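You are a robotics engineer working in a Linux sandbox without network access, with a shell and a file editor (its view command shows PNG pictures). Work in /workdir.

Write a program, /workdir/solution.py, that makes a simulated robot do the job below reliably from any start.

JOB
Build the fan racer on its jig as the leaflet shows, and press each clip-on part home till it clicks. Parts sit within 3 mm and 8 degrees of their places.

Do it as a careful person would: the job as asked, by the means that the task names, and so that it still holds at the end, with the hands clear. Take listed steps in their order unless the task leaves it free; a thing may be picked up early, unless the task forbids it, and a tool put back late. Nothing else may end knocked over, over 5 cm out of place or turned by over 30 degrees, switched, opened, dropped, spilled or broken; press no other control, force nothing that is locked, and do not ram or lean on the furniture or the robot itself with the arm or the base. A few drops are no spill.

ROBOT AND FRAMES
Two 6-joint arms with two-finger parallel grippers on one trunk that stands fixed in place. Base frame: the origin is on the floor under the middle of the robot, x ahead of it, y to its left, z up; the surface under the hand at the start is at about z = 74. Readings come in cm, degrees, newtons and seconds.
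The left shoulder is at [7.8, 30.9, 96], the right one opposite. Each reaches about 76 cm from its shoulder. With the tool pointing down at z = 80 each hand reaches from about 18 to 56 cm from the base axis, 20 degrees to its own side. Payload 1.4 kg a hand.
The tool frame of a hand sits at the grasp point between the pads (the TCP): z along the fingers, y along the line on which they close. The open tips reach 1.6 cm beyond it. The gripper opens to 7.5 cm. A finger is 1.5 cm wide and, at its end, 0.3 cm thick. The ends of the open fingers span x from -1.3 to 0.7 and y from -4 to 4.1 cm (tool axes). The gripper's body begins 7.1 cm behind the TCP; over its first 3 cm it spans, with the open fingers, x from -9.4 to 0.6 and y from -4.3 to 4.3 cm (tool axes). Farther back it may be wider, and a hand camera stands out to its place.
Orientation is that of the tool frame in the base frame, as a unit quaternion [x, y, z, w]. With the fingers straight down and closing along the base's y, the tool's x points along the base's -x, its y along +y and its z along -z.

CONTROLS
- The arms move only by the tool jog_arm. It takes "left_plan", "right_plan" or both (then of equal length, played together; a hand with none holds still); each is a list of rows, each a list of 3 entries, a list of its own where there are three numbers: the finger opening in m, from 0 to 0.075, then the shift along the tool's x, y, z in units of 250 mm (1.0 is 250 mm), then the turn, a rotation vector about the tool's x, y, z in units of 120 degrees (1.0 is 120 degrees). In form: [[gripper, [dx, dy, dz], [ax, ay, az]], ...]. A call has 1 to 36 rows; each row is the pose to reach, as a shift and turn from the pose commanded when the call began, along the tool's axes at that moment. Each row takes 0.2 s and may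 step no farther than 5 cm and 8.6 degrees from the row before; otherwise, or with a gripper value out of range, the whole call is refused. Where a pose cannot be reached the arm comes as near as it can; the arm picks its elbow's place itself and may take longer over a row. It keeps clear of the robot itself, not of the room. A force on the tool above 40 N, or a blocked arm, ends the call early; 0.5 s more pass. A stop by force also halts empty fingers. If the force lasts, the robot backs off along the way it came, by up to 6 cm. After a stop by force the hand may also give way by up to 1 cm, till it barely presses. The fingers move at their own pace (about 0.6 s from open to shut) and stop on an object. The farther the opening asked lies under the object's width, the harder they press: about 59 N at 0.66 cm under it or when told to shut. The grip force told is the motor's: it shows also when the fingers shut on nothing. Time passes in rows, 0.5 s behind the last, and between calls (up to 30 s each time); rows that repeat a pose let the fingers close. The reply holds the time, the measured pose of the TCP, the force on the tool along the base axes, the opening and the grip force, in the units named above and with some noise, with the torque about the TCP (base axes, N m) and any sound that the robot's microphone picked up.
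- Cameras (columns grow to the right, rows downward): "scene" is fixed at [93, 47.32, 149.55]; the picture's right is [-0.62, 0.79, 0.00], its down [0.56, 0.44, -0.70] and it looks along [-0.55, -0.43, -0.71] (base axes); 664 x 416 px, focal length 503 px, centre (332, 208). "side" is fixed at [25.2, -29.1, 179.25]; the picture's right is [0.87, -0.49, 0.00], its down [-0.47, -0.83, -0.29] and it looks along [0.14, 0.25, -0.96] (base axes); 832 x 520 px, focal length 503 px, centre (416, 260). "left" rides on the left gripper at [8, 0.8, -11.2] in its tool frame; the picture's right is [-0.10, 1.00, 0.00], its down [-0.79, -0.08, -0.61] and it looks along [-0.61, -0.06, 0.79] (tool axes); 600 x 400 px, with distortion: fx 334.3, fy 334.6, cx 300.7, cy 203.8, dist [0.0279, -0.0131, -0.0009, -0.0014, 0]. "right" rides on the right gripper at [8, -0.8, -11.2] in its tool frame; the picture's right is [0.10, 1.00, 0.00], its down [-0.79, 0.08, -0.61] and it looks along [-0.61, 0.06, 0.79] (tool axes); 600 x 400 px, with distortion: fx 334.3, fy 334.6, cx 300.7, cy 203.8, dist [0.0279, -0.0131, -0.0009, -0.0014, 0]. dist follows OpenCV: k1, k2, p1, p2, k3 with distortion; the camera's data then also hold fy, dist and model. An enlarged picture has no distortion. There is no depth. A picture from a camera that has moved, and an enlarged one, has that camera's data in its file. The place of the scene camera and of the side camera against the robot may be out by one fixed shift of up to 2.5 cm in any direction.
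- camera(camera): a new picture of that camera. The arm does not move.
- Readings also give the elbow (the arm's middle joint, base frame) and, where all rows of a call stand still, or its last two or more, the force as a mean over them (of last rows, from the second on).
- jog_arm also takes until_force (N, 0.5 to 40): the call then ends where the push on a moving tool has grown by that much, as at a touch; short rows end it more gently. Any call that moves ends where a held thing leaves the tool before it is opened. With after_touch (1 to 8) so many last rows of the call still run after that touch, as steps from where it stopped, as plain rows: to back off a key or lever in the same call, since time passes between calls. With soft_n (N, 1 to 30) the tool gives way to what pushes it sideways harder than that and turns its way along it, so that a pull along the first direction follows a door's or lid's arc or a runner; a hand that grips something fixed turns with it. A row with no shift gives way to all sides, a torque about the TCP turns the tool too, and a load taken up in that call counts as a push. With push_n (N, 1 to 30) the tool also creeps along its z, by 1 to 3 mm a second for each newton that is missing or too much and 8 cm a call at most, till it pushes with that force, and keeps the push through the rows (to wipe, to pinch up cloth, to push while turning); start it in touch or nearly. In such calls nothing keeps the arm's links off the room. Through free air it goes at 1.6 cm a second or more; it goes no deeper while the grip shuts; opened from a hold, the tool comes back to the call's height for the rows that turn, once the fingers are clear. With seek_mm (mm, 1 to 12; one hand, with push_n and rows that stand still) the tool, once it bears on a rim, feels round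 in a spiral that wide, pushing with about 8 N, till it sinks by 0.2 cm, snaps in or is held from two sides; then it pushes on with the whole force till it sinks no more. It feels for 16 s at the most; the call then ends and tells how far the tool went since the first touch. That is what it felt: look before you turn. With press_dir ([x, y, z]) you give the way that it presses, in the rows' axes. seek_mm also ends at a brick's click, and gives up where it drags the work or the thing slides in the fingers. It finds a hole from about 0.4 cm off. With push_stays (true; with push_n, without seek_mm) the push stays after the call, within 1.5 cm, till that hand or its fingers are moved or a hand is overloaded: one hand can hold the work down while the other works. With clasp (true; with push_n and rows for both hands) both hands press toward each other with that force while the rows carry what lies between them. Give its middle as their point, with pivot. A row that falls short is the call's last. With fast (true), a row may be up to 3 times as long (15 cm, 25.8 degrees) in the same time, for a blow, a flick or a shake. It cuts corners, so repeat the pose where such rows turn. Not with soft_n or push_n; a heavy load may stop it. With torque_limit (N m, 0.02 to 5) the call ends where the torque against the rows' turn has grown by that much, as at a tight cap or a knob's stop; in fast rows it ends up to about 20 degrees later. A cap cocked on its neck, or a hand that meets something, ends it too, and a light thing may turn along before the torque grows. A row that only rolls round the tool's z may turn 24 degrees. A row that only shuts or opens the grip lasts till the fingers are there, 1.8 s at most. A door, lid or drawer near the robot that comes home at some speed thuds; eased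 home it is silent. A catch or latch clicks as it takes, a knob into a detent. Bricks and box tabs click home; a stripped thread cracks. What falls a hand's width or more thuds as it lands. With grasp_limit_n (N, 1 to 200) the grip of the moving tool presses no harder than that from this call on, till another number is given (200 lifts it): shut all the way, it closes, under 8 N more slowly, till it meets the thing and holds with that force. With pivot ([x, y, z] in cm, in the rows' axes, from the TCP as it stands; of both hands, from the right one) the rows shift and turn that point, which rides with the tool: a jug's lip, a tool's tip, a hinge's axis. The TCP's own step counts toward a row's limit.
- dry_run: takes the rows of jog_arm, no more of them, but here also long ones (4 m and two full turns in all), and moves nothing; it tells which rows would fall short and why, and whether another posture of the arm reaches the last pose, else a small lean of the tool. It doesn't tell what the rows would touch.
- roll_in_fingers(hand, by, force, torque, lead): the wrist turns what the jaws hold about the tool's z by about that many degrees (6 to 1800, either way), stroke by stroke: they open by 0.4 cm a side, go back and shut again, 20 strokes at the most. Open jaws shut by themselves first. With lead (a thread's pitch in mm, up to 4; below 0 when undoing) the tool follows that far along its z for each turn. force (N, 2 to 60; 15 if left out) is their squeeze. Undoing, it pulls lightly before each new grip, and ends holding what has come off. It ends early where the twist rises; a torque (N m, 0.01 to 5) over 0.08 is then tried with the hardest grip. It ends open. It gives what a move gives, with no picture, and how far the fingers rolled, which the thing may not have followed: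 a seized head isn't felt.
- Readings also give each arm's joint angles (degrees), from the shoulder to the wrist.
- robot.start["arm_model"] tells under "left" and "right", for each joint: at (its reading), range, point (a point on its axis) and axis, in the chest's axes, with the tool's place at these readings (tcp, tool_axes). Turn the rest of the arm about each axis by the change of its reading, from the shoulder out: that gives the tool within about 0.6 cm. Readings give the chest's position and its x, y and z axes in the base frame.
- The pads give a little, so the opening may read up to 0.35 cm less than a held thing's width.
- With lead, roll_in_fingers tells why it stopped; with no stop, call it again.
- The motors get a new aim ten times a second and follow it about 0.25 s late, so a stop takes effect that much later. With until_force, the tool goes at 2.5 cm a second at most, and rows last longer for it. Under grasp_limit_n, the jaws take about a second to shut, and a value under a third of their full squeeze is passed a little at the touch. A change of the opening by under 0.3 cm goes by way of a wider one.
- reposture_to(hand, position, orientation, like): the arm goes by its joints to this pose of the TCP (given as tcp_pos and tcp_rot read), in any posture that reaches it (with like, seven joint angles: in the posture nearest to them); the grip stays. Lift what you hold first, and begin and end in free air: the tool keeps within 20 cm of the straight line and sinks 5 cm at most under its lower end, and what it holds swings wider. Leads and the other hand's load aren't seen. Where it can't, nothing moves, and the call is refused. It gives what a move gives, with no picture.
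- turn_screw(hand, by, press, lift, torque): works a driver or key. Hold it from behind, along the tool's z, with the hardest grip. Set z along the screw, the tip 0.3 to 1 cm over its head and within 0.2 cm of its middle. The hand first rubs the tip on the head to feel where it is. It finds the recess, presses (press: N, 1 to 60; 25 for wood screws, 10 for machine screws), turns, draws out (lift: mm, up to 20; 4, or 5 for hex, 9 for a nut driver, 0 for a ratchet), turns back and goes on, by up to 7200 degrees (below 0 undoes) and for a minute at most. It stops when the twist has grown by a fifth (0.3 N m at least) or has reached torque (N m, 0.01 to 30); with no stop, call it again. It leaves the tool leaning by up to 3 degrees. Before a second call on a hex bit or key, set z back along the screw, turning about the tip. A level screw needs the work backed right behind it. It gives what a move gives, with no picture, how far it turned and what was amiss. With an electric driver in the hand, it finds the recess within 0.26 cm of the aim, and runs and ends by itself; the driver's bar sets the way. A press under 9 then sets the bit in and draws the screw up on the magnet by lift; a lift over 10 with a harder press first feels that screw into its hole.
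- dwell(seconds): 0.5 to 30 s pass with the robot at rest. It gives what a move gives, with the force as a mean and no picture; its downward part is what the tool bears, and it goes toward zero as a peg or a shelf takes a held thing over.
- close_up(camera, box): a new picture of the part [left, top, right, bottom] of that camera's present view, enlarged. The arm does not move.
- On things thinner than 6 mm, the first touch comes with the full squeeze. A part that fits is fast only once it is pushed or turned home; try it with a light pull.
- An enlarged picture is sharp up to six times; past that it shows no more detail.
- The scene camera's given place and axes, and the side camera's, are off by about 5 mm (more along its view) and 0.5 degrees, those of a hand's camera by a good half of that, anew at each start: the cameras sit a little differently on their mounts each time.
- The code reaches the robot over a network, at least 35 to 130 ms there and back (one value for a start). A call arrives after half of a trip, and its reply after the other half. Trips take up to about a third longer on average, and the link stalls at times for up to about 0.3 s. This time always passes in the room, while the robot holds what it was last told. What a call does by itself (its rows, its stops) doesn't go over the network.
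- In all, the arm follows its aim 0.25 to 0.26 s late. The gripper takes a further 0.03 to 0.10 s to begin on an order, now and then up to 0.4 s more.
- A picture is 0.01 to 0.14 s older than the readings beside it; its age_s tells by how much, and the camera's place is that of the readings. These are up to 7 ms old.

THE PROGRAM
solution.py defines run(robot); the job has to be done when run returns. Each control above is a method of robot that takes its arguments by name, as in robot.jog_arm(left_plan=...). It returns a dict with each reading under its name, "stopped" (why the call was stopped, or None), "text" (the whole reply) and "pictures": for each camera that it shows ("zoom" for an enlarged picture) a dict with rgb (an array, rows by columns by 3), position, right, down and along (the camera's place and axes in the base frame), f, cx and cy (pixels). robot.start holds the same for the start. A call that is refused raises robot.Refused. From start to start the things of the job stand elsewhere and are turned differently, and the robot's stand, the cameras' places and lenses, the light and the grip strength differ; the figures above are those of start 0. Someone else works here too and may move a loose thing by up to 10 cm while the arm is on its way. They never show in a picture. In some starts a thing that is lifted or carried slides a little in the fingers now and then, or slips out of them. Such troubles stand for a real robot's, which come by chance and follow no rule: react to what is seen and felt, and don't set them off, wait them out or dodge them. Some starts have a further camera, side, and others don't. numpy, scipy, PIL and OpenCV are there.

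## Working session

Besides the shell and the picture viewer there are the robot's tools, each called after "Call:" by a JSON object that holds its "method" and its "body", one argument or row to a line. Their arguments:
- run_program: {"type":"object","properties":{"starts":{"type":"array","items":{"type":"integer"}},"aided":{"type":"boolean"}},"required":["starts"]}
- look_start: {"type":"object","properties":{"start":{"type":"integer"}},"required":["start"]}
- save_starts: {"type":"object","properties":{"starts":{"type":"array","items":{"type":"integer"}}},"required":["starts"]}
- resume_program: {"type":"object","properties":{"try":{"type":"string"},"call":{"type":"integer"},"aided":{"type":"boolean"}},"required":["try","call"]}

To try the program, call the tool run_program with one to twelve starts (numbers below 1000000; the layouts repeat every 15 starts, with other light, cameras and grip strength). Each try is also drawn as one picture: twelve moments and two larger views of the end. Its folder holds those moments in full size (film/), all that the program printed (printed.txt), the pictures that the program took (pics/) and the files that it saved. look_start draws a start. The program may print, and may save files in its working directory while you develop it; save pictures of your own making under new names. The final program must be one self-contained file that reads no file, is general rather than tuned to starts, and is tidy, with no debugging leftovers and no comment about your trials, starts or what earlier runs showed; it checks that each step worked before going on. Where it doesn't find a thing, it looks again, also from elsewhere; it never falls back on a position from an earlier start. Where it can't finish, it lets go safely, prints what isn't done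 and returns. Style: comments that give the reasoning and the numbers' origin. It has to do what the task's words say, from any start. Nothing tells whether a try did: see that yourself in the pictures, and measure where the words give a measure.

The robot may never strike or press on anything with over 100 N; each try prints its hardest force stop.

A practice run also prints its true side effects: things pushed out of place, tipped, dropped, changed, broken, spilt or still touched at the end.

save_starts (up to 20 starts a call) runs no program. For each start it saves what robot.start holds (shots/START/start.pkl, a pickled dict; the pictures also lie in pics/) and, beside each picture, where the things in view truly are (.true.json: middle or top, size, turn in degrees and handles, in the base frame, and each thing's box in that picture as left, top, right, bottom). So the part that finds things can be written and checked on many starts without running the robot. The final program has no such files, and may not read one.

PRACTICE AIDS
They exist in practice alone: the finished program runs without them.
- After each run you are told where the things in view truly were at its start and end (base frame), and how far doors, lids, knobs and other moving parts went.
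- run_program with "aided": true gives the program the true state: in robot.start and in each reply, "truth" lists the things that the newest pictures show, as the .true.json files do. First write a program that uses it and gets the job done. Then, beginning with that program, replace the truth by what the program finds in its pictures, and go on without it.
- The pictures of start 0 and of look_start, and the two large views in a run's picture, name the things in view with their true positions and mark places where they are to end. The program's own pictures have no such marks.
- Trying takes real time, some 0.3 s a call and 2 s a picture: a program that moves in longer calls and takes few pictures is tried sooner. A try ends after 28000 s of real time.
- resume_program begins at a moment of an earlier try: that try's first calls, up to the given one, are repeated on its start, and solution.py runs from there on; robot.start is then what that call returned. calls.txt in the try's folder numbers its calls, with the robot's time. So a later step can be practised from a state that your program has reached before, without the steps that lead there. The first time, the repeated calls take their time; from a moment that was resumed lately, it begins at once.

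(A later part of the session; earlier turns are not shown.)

```bash
cd /workdir && cat src/f_find.py src/g_bench.py src/h_job.py
```

```text
# ---------------------------------------------------------------------------------------------
# Finding the mat, the leaflet and the parts by their colours and outlines.
# ---------------------------------------------------------------------------------------------
def level_grid(xs, ys, z):
    return np.stack(np.meshgrid(xs, ys, [z], indexing="ij"), -1)[:, :, 0]


def find_mat(picture):
    """Roughly where a fixed camera sees the mat: where a rectangle of its size covers most green and least wood."""
    view, places, found = View(picture, Node(camera_pose(picture))), level_grid(np.arange(10, 100, 0.5), np.arange(-75, 75, 0.5), MAT_Z), []
    for cast_ in ((0, 0, 0), (0.1, -0.1, 0), (-0.07, 0.08, 0)):       # plain, warm and cold light
        odds = paint_odds(view.rgb, cast_)
        seen = cv2.remap(odds[..., MAT] - odds[..., WOOD], view.pixels(places).astype(np.float32), None, cv2.INTER_LINEAR)
        merit = cv2.blur(seen, tuple(int(4 * half) for half in MAT_HALF[::-1]), borderType=cv2.BORDER_CONSTANT)
        found.append((merit.max(), shift(*places.reshape(-1, 3)[merit.argmax()])))
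    return max(found, key=lambda pair: pair[0])


class Clues:
    """What each spot of a view says for (up to 1) or against (down to -1) a part of each paint being there,
    rather than the mat, the table or the chassis. Hidden spots and those of known parts say nothing."""
    CELL = 2

    def __init__(self, view, fixed, known=()):
        self.view, grid = view, view.grid(self.CELL)
        self.rays = view.rays(grid.reshape(-1, 2))
        behind = cast(view.eye.T[:3, 3], self.rays, view.solids(fixed))[2].reshape(grid.shape[:2])
        like = paint_likes(view.colours(grid), view.tint)
        like[..., ROOM] = like[..., [ROOM, BLACK, STEEL, WHITE]].max(-1)       # floor, robot and leaflet are grey
        behind[behind < 0] = ROOM
        ground = np.zeros(behind.shape, np.float32)
        for paint in np.unique(behind):     # the model's edges may be a spot off
            ground = np.maximum(ground, like[..., paint] * cv2.dilate((behind == paint).astype(np.uint8), np.ones((3, 3))))
        other = 0.2 * like.max(-1)
        says = (like - (ground + 0.4 * other)[..., None]) / (like + (ground + other)[..., None])
        says[..., CHROME] = 0       # it mirrors the mat
        self.says, self.open = np.moveaxis(says, -1, 0)[:HIDDEN].astype(np.float16), np.ones(behind.shape, bool)
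        border = np.pad(np.zeros(np.subtract(behind.shape, 2), bool), 1, constant_values=True)
        self.hush(border | (behind == HIDDEN))
        for thing in known:
            self.cover(thing)

    def hush(self, spots):
        spots = cv2.dilate(spots.astype(np.uint8), np.ones((3, 3))) > 0
        self.says[:, spots], self.open[spots] = 0, False

    def cover(self, thing):
        self.hush((cast(self.view.eye.T[:3, 3], self.rays, [(thing.shape, thing.node.T)])[1] == 0).reshape(self.open.shape))

    def spots(self, points):
        """The rows and columns of some points; the border takes all that lie outside."""
        at = np.clip(self.view.pixels(points) / self.CELL, 0, np.array(self.open.shape[::-1]) - 1).astype(int)
        return at[..., 1], at[..., 0]

    def worth(self, point, radius):
        """How well it shows what lies round a point."""
        distance = norm(self.view.eye.T[:3, 3] - point)
        return self.open[self.spots(point + radius * ALL_ROUND * (1, 1, 0.5))].mean() ** 2 * min(self.view.f / distance / 14, 1)

    def judge(self, shape, point, blur):
        """A function that tells for some poses near a point how many square cm speak for the shape and how many it covers."""
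        middles, paints, areas = shape.skin
        view, used, (height, width) = self.view, np.unique(paints), self.open.shape
        sigma = blur * view.f / norm(view.eye.T[:3, 3] - point) / self.CELL
        maps = np.array([cv2.GaussianBlur(self.says[p].astype(np.float32), (0, 0), sigma) for p in used])
        maps[:, [0, -1]] = maps[:, :, [0, -1]] = 0
        layer, maps = (np.searchsorted(used, paints) * height * width).astype(np.int32), maps.ravel()
        lens = np.array([[view.f, 0, view.centre[0]], [0, view.f, view.centre[1]], [0, 0, self.CELL]]) @ inv(view.eye.T)[:3]
        points = np.c_[middles, np.ones(len(middles))].T.astype(np.float32)

        def rate(poses):
            u, v, depth = ((lens @ poses).astype(np.float32).reshape(-1, 4) @ points).reshape(len(poses), 3, -1).swapaxes(0, 1)
            spot = layer + np.clip(v / depth, 0, height - 1).astype(np.int32) * width + np.clip(u / depth, 0, width - 1).astype(np.int32)
            to_eye = unit(((view.eye.T[:3, 3] - poses[:, :3, 3])[:, None] @ poses[:, :3, :3])[:, 0] - shape.middle)
            near = np.exp(30 * (to_eye @ ALL_ROUND.T - 1)).astype(np.float32)
            shown = near / near.sum(1, keepdims=True) @ areas
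            return (shown * maps[spot]).sum(1), shown.sum(1)
        return rate


def mean_say(clues, points, paint):
    """What the views that see them say on the whole about a paint at some points."""
    total, count = 0, 0.3
    for clue in clues:
        spots = clue.spots(points)
        weight = clue.open[spots] * np.minimum(35 / norm(points - clue.view.eye.T[:3, 3], axis=-1), 1) ** 2
        total, count = total + weight * clue.says[paint][spots], count + weight
    return total / count


def find_leaflet(clues, mat):
    """The leaflet's pose, from where its white lower margin ends on the table; None if that isn't seen."""
    xs, ys = np.arange(15, 36, 0.25), np.arange(-48, 48, 0.25)
    white = mean_say(clues, apply(mat, level_grid(xs, ys, TABLE_Z - MAT_Z)), WHITE).astype(np.float32)
    found = []
    for yaw in np.arange(-16, 16.1, 0.5):
        x, y, _ = np.moveaxis(apply(turn(EZ, -yaw), level_grid(np.arange(-36, 37) / 4, np.arange(-100, 101) / 4, 0)), -1, 0)
        inside, around = (x > 0) & (x < 2) & (np.abs(y) < 21), (x > -1.5) & (x < 2) & (np.abs(y) < 24)
        merit = cv2.filter2D(white, -1, (inside / inside.sum() - (around ^ inside) / (around ^ inside).sum()).astype(np.float32),
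                             borderType=cv2.BORDER_CONSTANT)
        row, column = np.unravel_index(merit.argmax(), merit.shape)
        found.append((merit.max(), mat @ shift(xs[row], ys[column], TABLE_Z - MAT_Z) @ turn(EZ, yaw)))
    merit, T = max(found, key=lambda pair: pair[0])
    return T if merit > 0.6 else None


def patches(clues, places, paint):
    """The patches of a paint among a grid of places, largest first, each as its points."""
    heat = cv2.blur(mean_say(clues, places, paint).astype(np.float32), (2, 2))
    count, labels = cv2.connectedComponents(cv2.dilate((heat > 0.12).astype(np.uint8), np.ones((3, 3))))
    found = [places[(labels == k) & (heat > 0.12)] for k in range(1, count)]
    return sorted(found, key=len, reverse=True)[:8]


def best_clues(clues, point, radius, count):
    """The few views that show a place best, from directions that differ."""
    worths, chosen = np.array([clue.worth(point, radius) for clue in clues]), []
    directions = unit([clue.view.eye.T[:3, 3] - point for clue in clues])
    least = 0.2 * worths.max()
    while len(chosen) < count and worths.max() > least:
        best = worths.argmax()
        chosen.append(clues[best])
        worths *= 1 - 0.5 * np.exp(12 * (directions @ directions[best] - 1))
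        worths[best] = 0
    return chosen


CUBE = np.array([pose(R) for R in Rotation.create_group("O").as_matrix()])


class Search:
    """Tries a shape in many poses on a patch, and breeds those that the clues speak for."""

    def __init__(self, kind, clues, patch, ground, rng):
        self.kind, self.ground, self.rng = KINDS[kind], ground, rng
        self.shape = shape = SHAPES[kind]
        self.point, count = patch.mean(0), 900
        self.clues = best_clues(clues, self.point, min(shape.radius, 3), 4)
        self.merit, self.share, self.poses = 0, 0, []
        if not self.clues:
            return
        # Most parts stand upright or lean a little; some lie on another side.
        poses = np.where(rng.random((count, 1, 1)) < 0.6, np.eye(4), rng.choice(CUBE, count))
        poses = self.turned(poses, rng.normal(0, 0.35, (count, 3)) * (rng.random((count, 1)) < 0.4))
        poses = self.turned(poses, rng.uniform(-np.pi, np.pi, (count, 1)) * EZ)
        middles, paints, _ = shape.skin
        anchors = (rng.choice(middles[paints == self.kind.paint], count) - shape.middle) * rng.random((count, 1)) ** 0.5 + shape.middle
        poses[:, :3, 3] = rng.choice(patch, count) - (poses[:, :3, :3] @ anchors[..., None])[..., 0]
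        poses = self.rested(poses)
        for blur, kept, step, rounds in ((0.4, 30, 1.0, 3), (0.25, 12, 0.45, 4), (0.15, 5, 0.2, 5)):
            self.judges = [clue.judge(shape, self.point, blur) for clue in self.clues]
            poses = self.distinct(poses, self.rate(poses)[0], kept)
            for _ in range(rounds):
                poses = self.bred(poses, step)
        merits, areas = self.rate(poses)
        self.poses, self.merit, self.share = poses[np.argsort(-merits)], merits.max(), merits.max() / areas[merits.argmax()]

    def rate(self, poses):
        """The clues' mean verdict, less a little for lying askew and for floating or sinking."""
        merit, area = np.mean([judge(poses) for judge in self.judges], 0)
        askew = np.minimum(np.arccos(np.clip(np.abs(poses[:, 2, :3]).max(1), 0, 1)) / 0.15, 1) + (poses[:, 2, 2] < 0.7)
        return merit - area * (0.015 * askew + 0.06 * np.minimum(np.abs(self.heights(poses)), 2)), area

    def heights(self, poses):
        points = np.vstack([self.shape.skin[0][::3], self.shape.hull[::len(self.shape.hull) // 50 + 1]])
        return self.ground.clearance(points @ poses[:, :3, :3].swapaxes(1, 2) + poses[:, None, :3, 3], 0)

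    def rested(self, poses, which=1):
        poses[:, 2, 3] -= self.heights(poses) * which
        return poses

    def turned(self, poses, vectors):
        """Each pose turned about the shape's middle."""
        new = poses.copy()
        new[:, :3, :3] = Rotation.from_rotvec(vectors).as_matrix() @ poses[:, :3, :3]
        new[:, :3, 3] += (poses[:, :3, :3] - new[:, :3, :3]) @ self.shape.middle
        return new

    def distinct(self, poses, merits, count):
        poses, kept = poses[np.argsort(-merits)], []
        while len(poses) and len(kept) < count:
            kept.append(poses[0])
            poses = poses[norm((poses - poses[0])[:, :3], axis=(1, 2)) > 0.6]
        return np.array(kept)

    def bred(self, poses, step, brood=14):
        young, rng = np.repeat(poses, brood, 0), self.rng
        size = step * rng.uniform(0.3, 1.3, (len(young), 1))
        size[::brood] = 0
        young = self.turned(young, rng.normal(0, 0.3, (len(young), 3)) * size * np.where(rng.random(size.shape) < 0.5, 1, EZ))
        young[:, :3, 3] += rng.normal(0, 0.5, (len(young), 3)) * size
        young = self.rested(young, (rng.random(len(young)) < 0.75) & (size[:, 0] > 0))
        return young[self.rate(young)[0].reshape(-1, brood).argmax(1) + brood * np.arange(len(poses))]

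    def rivals(self):
        """The best pose, and those others that the colours can hardly tell from it: it may be the other way round."""
        best, about = self.poses[0], shift(*self.shape.middle)
        turned = np.vstack([self.poses, self.rested(best @ about @ CUBE @ inv(about))])
        for step in (0.3, 0.2):
            turned = self.bred(turned, step, 8)
        merits, areas = self.rate(turned)
        kept = []
        for k in np.argsort(-merits):
            if merits[k] > merits.max() - 0.13 * areas[k] and not any(self.kind.same(turned[k], T) for T in kept):
                kept.append(turned[k])
        return [self.kind.righted(T) for T in kept[:8]]

# ---------------------------------------------------------------------------------------------
# The bench: what is where, and how the hands look and move about on it.
# ---------------------------------------------------------------------------------------------
class Trouble(Exception):
    """A step didn't work; the part has to be looked for again."""


class Part(Thing):
    def __init__(self, kind, T):
        super().__init__(SHAPES[kind], T, 0)
        self.kind, self.seated = kind, False
        corners = corners_of(self.pieces)
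        self.middle = (corners.min(0) + corners.max(0)) / 2
        self.radius = norm(corners - self.middle, axis=1).max()
        self.hull = corners[ConvexHull(corners).vertices]

    @property
    def centre(self):
        return apply(self.node.T, self.middle)


def tool_axes(heading, tilt, roll=0):
    """The tool pointing down, leant outward by tilt along a heading, and rolled."""
    return turn(EZ, heading) @ turn(EY, 180 - tilt) @ turn(EZ, roll)


def hand_model(opening):
    """What the hand hides from its own camera."""
    return Shape(fingers_model(opening, HIDDEN, 0.1) + [box((-9.4, 0.7), (-4.8, 4.8), (-11, -6.9), HIDDEN, trust=0)])


def sight_lines():
    """Frames whose z looks down in many directions, each rolled in many ways."""
    directions = [(0, 0)] + list(product(range(0, 360, 30), (15, 30, 42, 54)))
    return np.array([tool_axes(heading, slant, roll) for heading, slant in directions for roll in range(0, 360, 20)])


SIGHT_LINES = sight_lines()
PAST_THE_TIPS = unit([0, -0.15, 1])     # a ray of a hand's camera that passes just beyond the fingertips


class Listener:
    """Stands in for the robot and notes the sounds in every reply: a clip snaps as it takes and pops as it lets go."""

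    def __init__(self, robot):
        self.robot, self.start, self.sounds = robot, robot.start, []

    def __getattr__(self, control):
        def call(**arguments):
            reply = getattr(self.robot, control)(**arguments)
            for line in reply["text"].splitlines():
                if line.startswith("heard"):
                    self.sounds += re.findall("snap|pop|thud", line)
            return reply
        return call


class Bench:
    def __init__(self, robot):
        self.robot = Listener(robot)
        self.arms = [Arm(self.robot, side) for side in SIDES]
        self.rng, self.tints, self.parts = np.random.default_rng(0), {}, []
        self.held = self.hold = None

    def lay_out(self, mat):
        self.mat, self.car = mat, mat @ CHASSIS_ON_MAT
        self.fixed = [Thing(MAT_SHAPE, mat, lines=MAT_LINES), Thing(CHASSIS_SHAPE, self.car)]

    def space(self, without=None):
        solids = [(t.pieces, t.node.T) for t in self.fixed + self.parts if t not in (without, self.held)]
        farthest = apply(without.node.T, without.hull)[:, 0].max() if without else 0
        return Space(solids, self.mat, max(self.mat[0, 3] + 19, farthest + 1))

    # ---- looking

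    def picture(self, camera, view=None, point=None, radius=0):
        """A camera's whole picture, or the part of a view of it that lies within radius of a point."""
        height, width = self.robot.start["pictures"][camera]["rgb"].shape[:2]
        size = np.array([width, height])
        middle, half = size / 2, size / 2
        if view is not None:
            half = half * np.clip(radius * view.f / norm(point - view.eye.T[:3, 3]) / half[1], 1 / 6, 1)
            middle = np.clip(view.pixels(point), half, size - half)
        return self.robot.close_up(camera=camera, box=[int(v) for v in np.r_[middle - half, middle + half]])["pictures"]["zoom"]

    def lookouts(self, arm, space, eyes):
        """The tool poses that put a camera's ray past the fingertips along the z of some frames, and their costs."""
        tools = eyes @ pose(aligning(PAST_THE_TIPS, EZ)) @ inv(arm.eye)
        widths = np.full(len(tools), WIDEST)
        costs = stance_costs(arm, space, tools, widths, 0, 0 * EZ)[0]
        costs[space.clearance(gripper_points(tools, widths, 0)[0], 6) < 0] = np.inf
        return tools, costs

    def viewpoint(self, arm, space, point, distance, dislike):
        """The cost and the tool pose of the best way for a camera to look at a point from some distance;
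        dislike rates the directions from the point to the camera."""
        tools, costs = self.lookouts(arm, space, shift(*point) @ SIGHT_LINES @ shift(0, 0, -distance))
        costs += dislike(-SIGHT_LINES[:, :3, 2]) + norm(arm.flex.angles(tools) - arm.angles, axis=1) / 80
        return costs.min(), tools[costs.argmin()]

    def tour(self, space, places):
        """A few pairs of an arm and a tool pose from which the cameras see some places about twice each."""
        options, sights, prices = [], [], []
        for arm in self.arms:
            eyes = self.rng.choice(SIGHT_LINES, 4000)
            eyes[:, :3, 3] = self.rng.choice(places, 4000) - eyes[:, :3, 2] * self.rng.uniform(24, 34, (4000, 1))
            tools, costs = self.lookouts(arm, space, eyes)
            tools, costs = tools[costs < 5], costs[costs < 5]
            view = View(self.robot.start["pictures"][arm.side], Node(arm.eye))
            grid = np.stack(np.meshgrid(*(np.arange(5, n, 10) for n in view.size), indexing="ij"), -1)
            free = cast(arm.eye[:3, 3], view.rays(grid.reshape(-1, 2)), [(hand_model(0), np.eye(4))])[1] < 0
            free = cv2.erode(np.pad(free.reshape(grid.shape[:2]), 1).astype(np.uint8), np.ones((5, 5)))
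            pixels = view.pixels((places - tools[:, None, :3, 3]) @ tools[:, :3, :3])
            cells = np.clip(pixels / 10 + 1, 0, np.array(free.shape) - 1).astype(int)
            rays = (tools @ arm.eye)[:, None, :3, 3] - places
            sharp = np.minimum(30 / norm(rays, axis=-1), 1) ** 2 * (unit(rays)[..., 2] > 0.55)
            options += [(arm, tool) for tool in tools]
            sights.append(free[cells[..., 0], cells[..., 1]] * sharp)
            prices.append(costs)
        sights, prices, need, chosen = np.vstack(sights), np.concatenate(prices), np.ones(len(places)), []
        while options and len(chosen) < 18 and np.mean(need > 0.2) > 0.02:
            best = (sights @ need / (1 + prices / 8)).argmax()
            chosen.append(options[best])
            need, prices[best] = need * (1 - 0.75 * sights[best]), np.inf
        return sorted(chosen, key=lambda option: (option[0].side, -abs(option[1][1, 3])))

    def hand_view(self, arm):
        """A picture of a hand's camera, with the camera placed on the mat; None if the mat isn't made out."""
        picture = self.picture(arm.side)
        arm.note_pose(camera_pose(picture) @ inv(arm.eye_read))
        arm.flex.unsettle(0.04)
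        self.tints[arm.side] = mat_tint(picture["rgb"], self.tints.get(arm.side, (0, 0)))
        view = View(picture, None, self.tints[arm.side], (hand_model(arm.width), inv(arm.eye)))
        for again in range(3):
            view.slopes = arm.flex.slopes(arm.joints, arm.slack, arm.eye[:3, 3])
            view.eye = Node(arm.tool @ arm.eye, spread=view.slopes @ arm.flex.spread @ view.slopes.T)
            if self.held:
                self.held.node = Node(view.eye.T @ self.hold)
            at_point = arm.flex.slopes(arm.joints, arm.slack, 6 * EZ)[3:]
            doubt, things = np.sqrt(np.trace(at_point @ arm.flex.spread @ at_point.T)), self.fixed + self.parts
            if doubt > 0.7 or again:
                align_roughly(view, things, self.rng)
            fit = Fit([view], things, (1.2, 0.7, 0.4, 0.2) if doubt > 0.3 or again else (0.5, 0.25))
            if self.locked(fit):
                return view
            arm.flex.unsettle(0.3)
        return None

    def locked(self, fit):
        """Whether the mat's lines or the chassis were found where they belong. A fit that has gone astray gets under 0.1."""
        (lines, line_count), (edges, edge_count) = fit.support(printed=True), fit.support(self.fixed[1])
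        return (lines > 0.2 and line_count > 15) or (edges > 0.25 and edge_count > 30)

    def look(self, arm, part=None, belief=None):
        """Learns where the hand is, and measures a part in a closer picture: a loose one from a belief (a
        node), the held one from the spread of its pose in the hand. Returns how well the part's edges fit."""
        view = self.hand_view(arm)
        if view is None:
            raise Trouble(f"the {arm.side} camera doesn't make out the mat")
        support = 1.0
        if part:
            tie, weight = None, part.weight
            if part is self.held:
                part.node = Node(view.eye.T @ self.hold, 100, 100)
                tie = Tie(view.eye, part.node, self.hold, belief)
            else:
                part.node = belief
            closer = View(self.picture(arm.side, view, part.centre, part.radius + 0.8), view.eye, view.tint[:2], view.hand)
            part.weight, things = 1.0, self.fixed + self.parts
            fit = Fit([view, closer], things, (0.4, 0.2, 0.1, 0.06), tie)
            support, part.weight = fit.support(part)[0], weight
            self.watch(fit, [view, closer], part)
            if tie:
                self.hold = inv(view.eye.T) @ part.node.T
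            part.node = Node(part.node.T)
        else:
            self.watch(Fit([view], self.fixed + self.parts, (0.12,)), [view], None)
        arm.flex.learn(view.slopes, view.eye)
        self.view = view
        return support

    def watch(self, fit, views, part):
        pass

    def calibrate(self, arm):
        """Looks at the chassis from two postures, and finds the open fingers in the picture, which tells how
        the camera sits on its mount."""
        side = SIDES[arm.side]
        for ahead, tilt, roll in ((-6, 12, 0), (-5, 28, 25 * side)):
            self.travel(arm, moved(tool_axes(-10 * side, tilt, roll), self.car[:3, 3] + (ahead - tilt / 6, 8 * side, 13)))
            self.look(arm)
        view = View(self.picture(arm.side), Node(self.view.eye.T), self.tints[arm.side])
        fingers = Thing(fingers_model(arm.width, BLACK), Node(view.eye.T @ inv(arm.eye), 0.25, 0.3))
        fit = Fit([view], self.fixed + self.parts + [fingers], (0.6, 0.35, 0.2, 0.1, 0.06), spacing=4)
        self.watch(fit, [view], fingers)
        if fit.support(fingers)[0] > 0.3:
            before, arm.eye = arm.eye, inv(fingers.node.T) @ view.eye.T
            arm.flex.values[36:] = gap(arm.flex.mounts()[1] @ before @ inv(arm.eye), np.eye(4))
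        return fit.support(fingers)[0]

    # ---- moving

    def travel(self, arm, goal, space=None):
        """Swings an arm to a pose by its joints, drawn up and in as far as it takes to pass 2 cm clear of everything."""
        space, start, end = space or self.space(), arm.angles, arm.flex.angles(goal)
        load = apply(arm.eye @ self.hold, self.held.hull) if self.held else np.zeros((0, 3))
        ramp, best = np.linspace(0, 1, 40)[:, None], None
        for up, fold in ((0, 0), (4, 3), (8, 4), (8, 12), (14, 8), (14, 20), (22, 15), (22, 30), (32, 30), (32, 50)):
            raised = [np.clip(a + (0, -up, fold, (up - fold) / 2, 0, 0), np.minimum(LOWEST, a), np.maximum(HIGHEST, a)) for a in (start, end)]
            corners = [start, *raised, end]
            way = np.vstack([a + (b - a) * ramp[::step] for a, b, step in zip(corners, corners[1:], (3, 1, 3))])
            tools = arm.flex.tool(way)
            carried = load @ tools[:, :3, :3].swapaxes(1, 2) + tools[:, None, :3, 3]
            points = np.concatenate([*gripper_points(tools, np.full(len(tools), max(arm.opening, arm.width)), 0), carried], 1)
            steps = np.array([apart(a, b) for a, b in zip(tools, tools[1:])])
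            rows = np.r_[0, np.cumsum((steps / (4.2, 7.4)).max(1) + 1e-9)]
            wide, near = space.clearance(points, 6), space.clearance(points, 4)
            wanted = np.minimum(np.minimum(wide[0] + rows, wide[-1] + rows[-1] - rows), 1.0)
            wrists = tools[:, :3, 3] - tools[:, :3, :3] @ WRIST_TO_TCP - shoulder_of(arm.side)
            short = max((wanted - wide).max(), 3 * (min(near[0], near[-1], 0.5) - near).max(), 17 - norm(wrists[:, :2], axis=1).min())
            if best is None or short < best[0]:
                best = short, way, rows
            if short < 0.2:
                break
        _, way, rows = best
        marks = np.r_[np.linspace(0, max(rows[-1] - 0.4, 0), int(rows[-1]) + 2)[1:], rows[-1]]
        self.check(arm.follow(np.array([np.interp(marks, rows, joint) for joint in way.T]).T, rest=1))

    def check(self, reply):
        if reply["stopped"]:
            raise Trouble(f"the arm was stopped: {reply['stopped']}")

    def park(self, arm):
        side = SIDES[arm.side]
        goal = moved(tool_axes(30 * side, 10), (29, 44 * side, 101))
        if norm(arm.tool[:3, 3] - goal[:3, 3]) > 8:
            self.travel(arm, goal)

# ---------------------------------------------------------------------------------------------
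# The job
# ---------------------------------------------------------------------------------------------
def spread_of(degrees, cm, axes=np.eye(3)):
    both = np.kron(np.eye(2), axes)
    return both @ np.diag(np.r_[rad(np.ones(3) * degrees), np.ones(3) * cm] ** 2) @ both.T


class Job(Bench):
    def lying(self, part, cm, degrees):
        """The belief that a part lies about where it was seen; if that is flat, it has the height of what is under it."""
        T = part.node.T
        lowest = apply(T, part.hull)[:, 2].min()
        flat = np.abs(T[2, :3]).max() > 0.998 and min(abs(lowest - MAT_Z), abs(lowest - TABLE_Z)) < 0.15
        return Node(T, spread=spread_of((0.3, 0.3, degrees), (cm, cm, 0.02)) if flat else spread_of(degrees, cm))

    def take(self, part, route):
        arm, number, cost = route.start()
        if not np.isfinite(cost):
            raise Trouble("no grasp is within reach")
        g = route.grasps
        tool, width = g.tool[number], g.width[number]
        _, alike, room = (a.item() for a in route.stances(arm, part.node.T[None], tool[None], width, True))
        part.node = Node(part.node.T @ route.kind.alike[alike])
        print(f"take {part.kind} {arm.side} cost {cost:.1f} w {width:.2f} room {room} weak {g.weakness[number]:.1f} tilt {deg(np.arccos(-(part.node.T @ tool)[2, 2])):.0f}")
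        for other in self.arms:
            if other is not arm:
                self.park(other)
        stance = lambda back: part.node.T @ tool @ shift(0, 0, -back)
        arm.opening = min(width + 2 * (0.3 + max(room - 0.2, 0)), WIDEST)
        self.travel(arm, stance(6.5))
        s1 = self.look(arm, part, self.lying(part, 0.3, 5))
        self.check(arm.move(stance(2.5)))
        s2 = self.look(arm, part, self.lying(part, 0.15, 2))
        self.check(arm.move(stance(0), 1.0))
        off = arm.settle(stance(0), -stance(0)[:3, 2], 0.12)
        self.check(arm.grip(width - 0.8))
        arm.flex.unsettle(0.1)
        T = part.node.T
        s3 = self.look(arm, part, Node(T, spread=spread_of(2.5, (0.12, 0.12, 0.05))))
        self.held, self.hold = part, inv(self.view.eye.T) @ part.node.T
        print(f"  sup {s1:.2f} {s2:.2f} {s3:.2f} off {off:.2f} width {arm.width} F {arm.reply[arm.side + '_grasp_force']} moved", np.round(apart(T, part.node.T), 2), "in hand", self.show(gap(tool, inv(arm.eye @ self.hold))))
        if abs(arm.width - width + 0.15) > 0.45:
            raise Trouble("missed")
        self.check(arm.move(moved(arm.tool, 4 * EZ)))
        return arm, number

    def show(self, g):
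        return "%.1f,%.1f,%.1f° %.2f,%.2f,%.2f" % (*deg(g[:3]), *g[3:])

    def look_held(self, arm):
        before = self.hold
        support = self.look(arm, self.held, spread_of(1.0, 0.06))
        return support, apart(before, self.hold)

    def bring(self, arm, goal, lead):
        part = self.held
        stance = lambda up: goal @ shift(0, 0, up) @ inv(arm.eye @ self.hold)
        self.travel(arm, stance(4.0))
        s1 = self.look_held(arm)
        self.check(arm.move(stance(lead + 0.5)))
        s2 = self.look_held(arm)
        foot = (arm.eye @ self.hold)[:3, 3]
        self.check(arm.move(stance(lead + 0.25)))
        for _ in range(3):
            off = arm.settle(stance(lead + 0.25), goal[:3, 2], 0.06, foot)
            self.look_held(arm)
            miss = gap(inv(goal) @ part.node.T, np.eye(4))
            print(f"  over: off {off:.2f} seen", self.show(miss))
            if norm(miss[3:5]) < 0.1:
                break
        print("  held", np.round([s1[0], *s1[1], s2[0], *s2[1]], 2))

    def let_go(self, arm, width, room):
        part = self.held
        part.node, self.held = Node(arm.tool @ arm.eye @ self.hold), None
        arm.grip(width + 2 * (0.15 + max(room - 0.2, 0)))
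        self.check(arm.move(arm.tool @ shift(0, 0, -5)))

    def set_down(self, arm, goal, width, room):
        part = self.held
        stance = lambda up: moved(goal, up * EZ) @ inv(arm.eye @ self.hold)
        self.travel(arm, stance(3.5))
        self.look_held(arm)
        self.check(arm.move(stance(-0.1), 1.0))
        self.let_go(arm, width, room)
        part.node = Node(moved(goal, 0 * EZ))
        s = self.look(arm, part, self.lying(part, 0.3, 5))
        print(f"  set down {s:.2f}", self.show(gap(part.node.T, goal)))
```

```bash
cd /workdir && for f in dbg.py x7.py x8.py lib.py sv.py fake.py w.py t27.py t28.py t20.py t21.py; do echo "#### $f"; cat dev/$f; done
```

```text
#### dbg.py

import pickle,traceback,re
np.set_printoptions(suppress=True,precision=2,linewidth=170)
def draw(view,fit,part=None):
    im=np.ascontiguousarray(np.clip(view.rgb[...,::-1],0,255).astype(np.uint8))
    for m in (fit.marks if fit else []):
        if m.view is view:
            px=view.pixels(apply(m.thing.node.T,m.points))
            for p,a in zip(px,m.agreed):
                c=(0,255,0) if a>.4 else (0,255,255) if a>.1 else (0,0,255)
                cv2.circle(im,tuple(int(v) for v in np.round((p-.5)*8)),5,c,-1,cv2.LINE_AA,3)
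    return np.ascontiguousarray(im[::-1,::-1]) if view.hand is not None else im
SHOT=[0]
def _watch(self,fit,views,part):
    SHOT[0]+=1
    for k,v in enumerate(views): cv2.imwrite(f'w{SHOT[0]:03d}_{k}.jpg',draw(v,fit),[cv2.IMWRITE_JPEG_QUALITY,88])
Bench.watch=_watch
def extra(r):
    return ' | '.join(l for l in r['text'].split('\n') if not re.match(r'(left|right)[_ ]|chest|time',l))
def kindof(name): return 'wheels' if 'wheel' in name else name.split()[-1]
def seed(job,robot):
    seen={}
    for t in robot.start['truth']: seen[t['name'],tuple(np.round(t['centre']))]=t
    g=[t for t in seen.values() if t['name']=='fan guard'][0]['centre']; M=shift(g[0]+.48,g[1]+21.98,75.2); job.lay_out(M)
    for t in seen.values():
        k=kindof(t['name']); c=corners_of(SHAPES[k]); mid=(c.min(0)+c.max(0))/2
        T=shift(*t['centre'])@turn(EZ,t['yaw'])@shift(*-mid)
        if k!='wheels' and t['tilt']==0: T[2,3]=t['foot_top_z'][0]
        if k=='motor': T=M@MOTOR_ON_MAT
        if k=='propeller': T=M@PROPELLER_ON_MAT
        p=Part(k,T); p.flat=t['tilt']==0 or k=='motor'; job.parts.append(p)
_note=Arm.note
def _n(self,r):
    for l in r.get('text','').split('\n'):
        if l.startswith('heard'): print('   [%s t=%.0f]'%(l,r['time']))
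    return _note(self,r)
Arm.note=_n
def outside(job,point,radius=5,cam='scene'):
    p=job.robot.start['pictures'][cam]; v=View(p,Node(camera_pose(p)))
    SHOT[0]+=1; cv2.imwrite(f'w{SHOT[0]:03d}_0.jpg',job.picture(cam,v,point,radius)['rgb'][...,2::-1]); return SHOT[0]
def press_dir(arm,way):
    return (arm.aim[:3,:3].T@(arm.tool[:3,:3]@forward(arm.side,arm.joints)[0][:3,:3].T).T@way).tolist()
#### x7.py
def put(job,kind,S,filt=None):
    part=[p for p in job.parts if p.kind==kind and not p.seated and p.flat][0]; seat=job.car@S
    for hop in range(3):
        route=Route(job.arms,job.space(part),job.mat,part,seat); g=route.grasps
        if filt:
            for a in job.arms: route.taking[a][~filt(g)]=np.inf
        arm,n=job.take(part,route)
        goal,final,room=route.goal(arm,inv(arm.eye@job.hold),g.width[n],g.touch[n],g.weakness[n])
        if final: break
        job.set_down(arm,goal,g.width[n],room)
    job.bring(arm,goal,KINDS[kind].lead); return part,arm,goal,g.width[n],room
def felt(job,arm,goal): return gap(inv(goal)@arm.tool@arm.eye@job.hold,np.eye(4))
def ramp(job,arm,goal,forces,way=(0,0,-1),at=(0,0,.4),extra=0):
    p0=arm.tool[:3,3]
    for F in forces:
        r=arm.push(F*(goal[:3,:3]@np.array(way,float)-extra*EZ),apply(goal,at)); f=goal[:3,:3].T@arm.force
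        print(f'    F {F}',job.show(felt(job,arm,goal)),f.round(0))
        if job.held.kind in ('motor','clamp','propeller'):
            keep=arm.flex.values.copy(),arm.flex.spread.copy(); arm.flex.unsettle(.3)
            s=job.look(arm,job.held,spread_of(2,.12)); print('      seen',round(s,2),job.show(gap(inv(goal)@job.held.node.T,np.eye(4))),SHOT[0]); arm.flex.values,arm.flex.spread=keep
        if 'heard' in r['text'] or r['stopped'] or norm(arm.tool[:3,3]-p0)>1.5: return F
def seat(job,part,arm,goal,w,room,forces=(4,8,12,16,20),extra=0):
    lead=KINDS[part.kind].lead; st=lambda a,z: goal@shift(*a,z)@inv(arm.eye@job.hold)
    E=np.mgrid[-10:11,-10:11].reshape(2,-1).T*.05; odds=(1+(norm(E,axis=1)/.25)**2)**-3.; catch=lambda at,r,s: 1/(1+np.exp((norm(E-at,axis=-1)-r)/s)); a=np.zeros(2)
    for k in range(8):
        arm.move(st(a,-.1),.5); e=felt(job,arm,goal); print('  down',a,job.show(e))
        if e[5]<.55: break
        odds*=1-.85*catch(e[3:5],.15,.03); a=E[(catch(E[:,None],.15,.05)@odds).argmax()]
        arm.move(st(a,lead+.6))
        if k%2==0: job.look_held(arm)
        arm.move(st(a,lead+.25)); arm.settle(st(a,lead+.25),goal[:3,2],.06,(arm.eye@job.hold)[:3,3])
    F=ramp(job,arm,goal,forces,extra=extra); arm.push(np.zeros(3),goal[:3,3]); arm.flex.unsettle(.15)
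    s=job.look(arm,part,spread_of(2,.12)); print('  pressed',F,round(s,2),job.show(gap(inv(goal)@part.node.T,np.eye(4))),SHOT[0])
def finish(job,part,arm,goal,w,room):
    job.let_go(arm,w,room); part.seated=True
    s=job.look(arm,part,Node(part.node.T,.2,3)); print('  END',part.kind,round(s,2),job.show(gap(inv(goal)@part.node.T,np.eye(4))),'t',arm.reply['time'],'shot',SHOT[0])
def views(job,arm,parts,point):
    job.travel(arm,moved(tool_axes(0,40),point)@shift(-1,0,-7))
    for part,goal in parts:
        s=job.look(arm,part,Node(part.node.T,.2,3)); print('  view',part.kind,round(s,2),job.show(gap(inv(job.car)@part.node.T,np.eye(4))),SHOT[0])
def whole(job,k,**o):
    x=put(job,*STEPS[k],**o); seat(job,*x); finish(job,*x); return x
def aside(job,kind):
    part=[p for p in job.parts if p.kind==kind][0]
    route=Route(job.arms,job.space(part),job.mat,part,job.car@STEPS[-1][1]); g=route.grasps; arm,n=job.take(part,route)
    let_go,values,_=route.rests; tool=inv(arm.eye@job.hold)
    c,al,room=(a[:,0] for a in route.stances(arm,let_go,tool[None],g.width[n],False))
    c=c+np.minimum(values,100)+100*(apply(inv(job.mat),let_go[:,:3,3])[:,1]<-5); k=c.argmin()
    job.set_down(arm,let_go[k],g.width[n],room[k])
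def run(robot):
    job=Job(robot); seed(job,robot)
    for arm in job.arms[::-1]: job.park(arm)
    arm=job.arms[1]; job.calibrate(arm); job.arms=[arm]
    bat=[p for p in job.parts if p.kind=='battery'][0].centre; lay={42:8,35:9,32:2}.get(round(bat[0]),12); print('layout',lay)
    x=whole(job,10); x[0].node=Node(x[2])
    m=put(job,'motor',shift(0,0,.35)@STEPS[11][1],filt=lambda g:g.width<3); print('tip z',apply(inv(m[2])@arm.tool@arm.eye@job.hold@inv(job.hold)@inv(arm.eye),(0,0,0))*0+apply(inv(arm.eye@job.hold),(0,0,TIP)))
    seat(job,*m,forces=(5,12,20) if lay in (8,2) else (3,)); finish(job,*m)
    c=whole(job,12); views(job,arm,[(m[0],m[2]),(c[0],c[2])],m[2][:3,3])
    aside(job,'guard')
    S=inv(job.car)@m[0].node.T; R=aligning(EZ,S[:3,0]); p=put(job,'propeller',pose(R,apply(S,(2.5,0,0))))
    seat(job,*p,forces=(3,5,7,10,13),extra=.3); finish(job,*p); views(job,arm,[(m[0],m[2]),(p[0],p[2])],p[2][:3,3])
#### x8.py
def run(robot):
    job=Job(robot); seed(job,robot); true_parts,Mt=job.parts,job.mat; job.parts=[]
    M,_=find_mat(robot.start['pictures']['scene']); job.lay_out(M); D=M@inv(Mt)
    keep=[(t.pieces,t.node.T) for t in job.fixed]+[([box((-22,24),(-50,50),(0,8.5),HIDDEN)],M)]
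    sp=Space(keep,M,M[0,3]+19); job.space=lambda *a: sp; out=dict(mat=M,true=Mt,survey=[],close=[],truth=robot.start['truth'])
    raw=[]; pic=job.picture
    def picture(*a): raw.append(pic(*a)); return raw[-1]
    job.picture=picture; job.watch=lambda *a: None
    def rec(arm,v,n): return dict(pics=raw[-n:],eye=v.eye.T,spread=v.eye.spread,prior=v.eye.prior,tint=v.tint[:2],width=arm.width,mount=arm.eye,side=arm.side,locked=v.ok)
    def shot(arm):
        v=job.hand_view(arm)
        if v is None:
            v=View(raw[-1],Node(arm.tool@arm.eye,.2,.4),job.tints[arm.side]); v.ok=False
        else: v.ok=True; Fit([v],job.fixed,(.12,)); arm.flex.learn(v.slopes,v.eye)
        return v
    try:
        for arm in job.arms[::-1]: job.park(arm)
        tour=None
        for arm in job.arms:
            print('cal',arm.side,round(job.calibrate(arm),2),arm.flex.values[33:36],arm.flex.values[:6])
            tour=tour or job.tour(sp,apply(M,[(x,y,0) for x in np.arange(-19,21,3) for y in np.arange(-45,46,3)]))
            arm.opening=0.0
            for a,T in tour:
                if a is arm: job.travel(arm,T); v=shot(arm); out['survey'].append(rec(arm,v,1))
            arm.opening=7.5; job.park(arm)
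        print('survey',''.join('.' if r['locked'] else 'X' for r in out['survey']),arm.reply['time'])
        sp=Space(keep[:2]+[([box((-p.radius,p.radius),(-p.radius,p.radius),(-2,p.radius),HIDDEN)],shift(*apply(D,p.centre))) for p in true_parts],M,M[0,3]+19)
        last=None
        for p in sorted(true_parts,key=lambda p:p.centre[1]):
            c=apply(D,p.centre); arm=job.arms[int(c[1]<0)]; seen=[]
            if last not in (None,arm): job.park(last)
            last=arm
            for k in range(2):
                dis=(lambda d: 8*np.abs(d[:,2]-.85)) if not k else (lambda d: 8*np.abs(d[:,2]-.72)+12*np.maximum(d@seen[0]-.65,0))
                cost,T=min((job.viewpoint(arm,sp,c,dist,dis) for dist in (19,23)),key=lambda r:r[0])
                if not np.isfinite(cost): print('no view',p.kind,c); continue
                job.travel(arm,T); v=shot(arm); job.picture(arm.side,v,c,p.radius+1.5); seen.append(unit(v.eye.T[:3,3]-c))
                out['close'].append(dict(rec(arm,v,2),kind=p.kind,centre=c))
        print('close',''.join('.' if r['locked'] else 'X' for r in out['close']),arm.reply['time'])
    except Exception: print(traceback.format_exc()[-600:])
    pickle.dump(out,open('data.pkl','wb'))
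#### lib.py
import os
os.environ['OMP_NUM_THREADS']=os.environ['OPENBLAS_NUM_THREADS']='1'
import sys,pickle,json,glob
sys.path.insert(0,'/workdir/dev')
for f in sorted(glob.glob('/workdir/src/*.py')): exec(compile(open(f).read(),f,'exec'))
from dv import load
from mont import mont
np.set_printoptions(suppress=True,precision=3,linewidth=170)
def meas(r,side): return pose(Rotation.from_quat(r[side+'_tcp_rot']).as_matrix(),r[side+'_tcp_pos'])
def draw(view,fit,scale=1,flip=None,crop=None):
    im=np.clip(view.rgb[...,::-1],0,255).astype(np.uint8)
    if scale!=1: im=cv2.resize(im,None,fx=scale,fy=scale,interpolation=cv2.INTER_CUBIC)
    im=np.ascontiguousarray(im)
    for m in (fit.marks if fit else []):
        if m.view is view:
            px=view.pixels(apply(m.thing.node.T,m.points))*scale
            for p,a in zip(px,m.agreed):
                c=(0,255,0) if a>.4 else (0,255,255) if a>.1 else (0,0,255)
                cv2.circle(im,tuple(np.round((p-.5)*8).astype(int)),5 if scale<1.5 else 8,c,-1,cv2.LINE_AA,3)
    if crop is not None:
        c=(np.array(crop)*scale).astype(int); im=im[max(0,c[1]):c[3],max(0,c[0]):c[2]]
    if (view.hand is not None) if flip is None else flip: im=np.ascontiguousarray(im[::-1,::-1])
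    return im
def truths(s):
    seen={}
    for f in glob.glob(f'/workdir/shots/{s%15}/pics/*.true.json'):
        for t in json.load(open(f))['things']: seen[(t['name'],tuple(t['centre']))]=t
    return [t for k,t in sorted(seen.items())]
def matpose(s):
    g=[t for t in truths(s) if t['name']=='fan guard'][0]['centre']; return shift(g[0]+.48,g[1]+21.98,75.2)
def kindof(name): return 'wheels' if 'wheel' in name else name.split()[-1]
def tpose(t,M=None):
    k=kindof(t['name'])
    if k=='motor': return M@shift(10.0,-30.37,1.38)@turn(EZ,-90)
    if k=='propeller': return M@shift(.5,-30.47,1.0)@turn(EZ,-90)
    mid=SHAPES[k].middle
    T=shift(*t['centre'])@turn(EZ,t['yaw'])@shift(*-mid)
    if k!='wheels' and t['tilt']==0: T[2,3]=t['foot_top_z'][0]
    return T
def oldfingers(w):
    L=[]
    for s in(-1,1):
        for prof in ([(1.6,-.6,.3),(-1.1,-3.4,.75)],[(-1.1,-3.4,.75),(-6.,-8.5,2.9),(-7.5,-9.4,2.9)]):
            L.append(Piece([(x,s*(w/2+y),z) for z,xb,t in prof for x in(xb,.65) for y in(0,t)],HIDDEN,.12,0))
    return L+[box((-9.4,.7),(-4.8,4.8),(-11,-6.9),HIDDEN,trust=0)]
def mkviews(x,cm=1.,degrees=4):
    cam=x['cam']; T=camera_pose(x['pics'][0]); eye=Node(T,cm,degrees); hand=None
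    if cam in('left','right'): hand=(oldfingers(x['r'][cam+'_width']),inv(T)@meas(x['r'],cam))
    return [View(p,eye,hand=hand) for p in x['pics']]
def trueworld(s):
    M=matpose(s); th=[Thing(MAT_SHAPE,M,lines=MAT_LINES),Thing(CHASSIS_SHAPE,M@CHASSIS_ON_MAT)]
    for t in truths(s):
        k=kindof(t['name'])
        if t['tilt']==0 or k=='motor': th.append(Thing(SHAPES[k],tpose(t,M),.7))
    return th
rng=np.random.default_rng(0)
def locate(V,th,fine=True):
    t=mat_tint(V[0].rgb)
    for v in V: v.tint=np.r_[t,0]
    align_roughly(V[0],th,rng); f=Fit(V[:1],th,(1.2,.7,.4,.25))
    if fine: f=Fit(V,th,(.25,.12,.08))
    return f
#### sv.py
def data(s):
    d=pickle.load(open(glob.glob(f'/workdir/runs/019_start{s}/**/data.pkl',recursive=True)[0],'rb')); d['s']=s
    d['fixed']=[Thing(MAT_SHAPE,d['mat'],lines=MAT_LINES),Thing(CHASSIS_SHAPE,d['mat']@CHASSIS_ON_MAT)]; d['D']=d['mat']@inv(d['true']); return d
def views_of(r,d,free=False):
    eye=Node(r['eye'],spread=r['spread']) if free else Node(r['eye'])
    V=[View(p,eye,hand=(hand_model(r['width']),inv(r['mount']))) for p in r['pics']]
    t=mat_tint(V[0],d['fixed'])
    for v in V: v.tint=t
    return V
STARTS=(0,1,3,4,5,6,7,8,10,11,13,14)
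def compare(d,kind,T):
    c=apply(inv(d['D'])@T,SHAPES[kind].middle); t=min([t for t in truths(d['s']) if kindof(t['name'])==kind],key=lambda t:norm(np.array(t['centre'])-c))
    yaw=deg(np.arctan2(T[1,0],T[0,0])); n=len(KINDS[kind].alike); per=360/n
    return c-t['centre'],(yaw-t['yaw']+per/2)%per-per/2,deg(np.arccos(np.clip(T[2,2],-1,1))),t['tilt']
#### fake.py
class Fake:
    def __init__(s,n): s.start=pickle.load(open(f'/workdir/shots/{n}/start.pkl','rb'))
def fakebench(n,cls=None):
    b=(cls or Bench)(Fake(n)); b.lay_out(matpose(n)); return b
def teleport(arm,T): arm.joints=arm.flex.angles(T)
#### w.py
import sys,glob,cv2
sys.path.insert(0,'/workdir/dev'); from mont import mont
a=sys.argv[1:]; d=glob.glob(f'/workdir/runs/{a[0]}*')[0]; cols,w=int(a[1]),int(a[2]); ims=[]
for x in a[3:]:
    n,k=(x.split('.')+['1'])[:2]; f=glob.glob(f'{d}/**/w{int(n):03d}_{k}.jpg',recursive=True) or glob.glob(f'{d}/**/w{int(n):03d}_0.jpg',recursive=True)
    ims.append(cv2.imread(f[0]))
mont(ims,cols,w,w*2//3,labels=a[3:])
#### t27.py
exec(open('dev/lib.py').read()); exec(open('dev/sv.py').read())
t0=time.time(); [S.skin for S in SHAPES.values()]; print('skins',time.time()-t0,[len(S.skin[0]) for S in SHAPES.values()])
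PAINT=dict(wheels=BLACK,keeper=BLUE,battery=PRINT,bumper=ORANGE,lamp=YELLOW,jumper=RED,strap=BLACK,pylon=ORANGE,motor=STEEL,clamp=BLUE,propeller=PINK,guard=BLACK,fin=ORANGE)
d=data(int(sys.argv[1])); t0=time.time(); C=[Clues(views_of(r,d)[0],d['fixed']) for r in d['survey']]; print('clues',time.time()-t0); t0=time.time()
L=find_leaflet(C,d['mat']); print('leaflet',time.time()-t0,None if L is None else (inv(d['mat'])@L)[:2].round(2))
places=apply(d['mat'],level_grid(np.arange(-22,30,.5),np.arange(-55,55,.5),0.)); ground=Space([(t.shape,t.node.T) for t in d['fixed']]); places[...,2]=ground.top.ravel()[ground.cells(places)]+1
ims=[cv2.resize(np.clip(mean_say(C,places,p)*127+128,0,255).astype(np.uint8)[::-1,::-1],None,fx=3,fy=3,interpolation=0)[...,None].repeat(3,2) for p in (BLACK,BLUE,PRINT,ORANGE,YELLOW,RED,STEEL,PINK)]
mont(ims,3,660,312,labels='BLACK,BLUE,PRINT,ORANGE,YELLOW,RED,STEEL,PINK'.split(','))
for k,p in PAINT.items():
    t0=time.time(); o=[]
    for patch in patches(C,places,p):
        S=Search(SHAPES[k],p,C,patch,ground,rng)
        if len(S.poses): e,y,t,tt=compare(d,k,S.poses[0]); o.append('%s%.1f/%.2f'%('*(%.1f,%.0f,%.0f/%d)'%(norm(e),y,t,tt) if norm(e)<1.5 else '',S.merit,S.share))
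    print(k,round(time.time()-t0,1),*o)
#### t28.py
exec(open('dev/lib.py').read()); exec(open('dev/sv.py').read())
want=sys.argv[1].split(','); out={}
for s in map(int,sys.argv[2:]) if sys.argv[2:] else STARTS:
    d=data(s); ground=Space([(t.shape,t.node.T) for t in d['fixed']])
    world=[Thing(t.shape,d['D']@t.node.T,0) for t in trueworld(s)[2:]]
    for a,b in zip(d['close'][::2],d['close'][1::2]):
        k=a['kind']
        if a['kind']!=b['kind'] or (k not in want and want!=['all']): continue
        t0=time.time(); VA,VB=views_of(a,d),views_of(b,d); c=a['centre']; others=[t for t in world if norm(apply(t.node.T,t.shape.middle)-c)>1.2]
        C=[Clues(v,d['fixed'],others) for v in (VA[0],VB[0])]
        places=level_grid(c[0]+np.arange(-4,4,.5),c[1]+np.arange(-4,4,.5),0.); places[...,2]=ground.top.ravel()[ground.cells(places)]+1
        SS=[Search(k,C,p,ground,rng) for p in patches(C,places,KINDS[k].paint)]; SS=[S for S in SS if S.merit>0]
        if not SS: out.setdefault(k,[]).append(f'{s}:none'); continue
        S=max(SS,key=lambda S:S.merit); R=[]
        for T in S.rivals():
            th=Thing(SHAPES[k],Node(T,.3,8)); f=Fit([VA[1],VB[1]],d['fixed']+others+[th],(.35,.18,.08)); m,ar=S.rate(th.node.T[None])
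            e,y,t,tt=compare(d,k,th.node.T); ok=(abs(t-tt)<8 or k=='motor') and (abs(y)<15 or tt>60 or k=='lamp')
            R.append((f.support(th)[0],m[0]/ar[0],ok,y,t,tt,norm(e)))
        R.sort(reverse=True); x=R[0]
        out.setdefault(k,[]).append(f'{s}:'+('' if x[2] else '!!(y%.0f t%.0f/%d)'%x[3:6])+('e%.1f '%x[6] if x[6]>.25 and k!='propeller' else '')+'|'.join('%s%.0f,%.0f'%('*'*bool(r[2]),100*r[0],100*r[1]) for r in R[:3]))
for k,l in out.items(): print(k,'  '.join(l))
#### t20.py
exec(open('dev/lib.py').read())
ims=[]
for s in map(int,sys.argv[1:]):
    st=pickle.load(open(f'shots/{s}/start.pkl','rb')); p=st['pictures']['scene']
    M,m=find_mat(p); v=View(p,Node(camera_pose(p),1.5,.6)); v.tint=np.r_[mat_tint(v.rgb),0]
    th=[Thing(MAT_SHAPE,M,lines=MAT_LINES),Thing(CHASSIS_SHAPE,M@CHASSIS_ON_MAT)]
    align_roughly(v,th,rng); f=Fit([v],th,(1.5,1.,.6,.4))
    d=gap(v.eye.T,v.eye.prior)
    print(s,'merit %.2f'%m,'err',(M-matpose(s))[:2,3],'after',(M-matpose(s))[:2,3]-d[3:5],'cam',deg(d[:3]).round(1),d[3:].round(1),np.round(f.support(th[0]),2),np.round(f.support(th[1]),2),np.round(f.support(printed=True),2),np.round(p['position']),p['rgb'].shape,round(p['f']))
    ims.append(draw(v,f))
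mont(ims,4,500,314)
#### t21.py
exec(open('dev/lib.py').read()); exec(open('dev/fake.py').read())
ims=[]
for s in (8,6,12,0,3,11):
    b=fakebench(s); M=b.mat; t0=time.time()
    sp=Space([(t.pieces,t.node.T) for t in b.fixed]+[([box((-22,24),(-50,50),(0,8.5),HIDDEN)],M)],M,M[0,3]+19)
    G=apply(M,np.stack(np.meshgrid(np.arange(-20,23,.5),np.arange(-50,50,.5),[0.],indexing='ij'),-1)[:,:,0]); cnt=np.zeros(G.shape[:2]); res=cnt*0; out=[]
    tour=b.tour(sp,apply(M,[(x,y,0) for x in np.arange(-19,21,3) for y in np.arange(-45,46,3)])); t0=time.time()-t0
    for arm,T in tour:
                E=T@arm.eye; v=View(dict(rgb=np.zeros((400,600,3),np.uint8),f=334,cx=300,cy=200),Node(E))
                ok=v.holds(v.pixels(G),10); r=unit(G-E[:3,3]).reshape(-1,3); who=cast(E[:3,3],r,[(hand_model(0),T)])[1].reshape(ok.shape)
                d=norm(G-E[:3,3],axis=-1); ok&=(who<0)&(d<48); cnt+=ok; out.append(arm.side[0]+'%.0f,%.0f,%.0f'%tuple(T[:3,3]))
    print(s,M[:2,3].round(),len(out),round(t0,1),*out,(cnt<2).mean().round(3),(cnt<3).mean().round(3))
    ims.append(cv2.resize(cv2.applyColorMap((np.minimum(cnt,5)*50).astype(np.uint8),cv2.COLORMAP_JET),None,fx=3,fy=3,interpolation=0))
mont(ims,3,600,258)
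```

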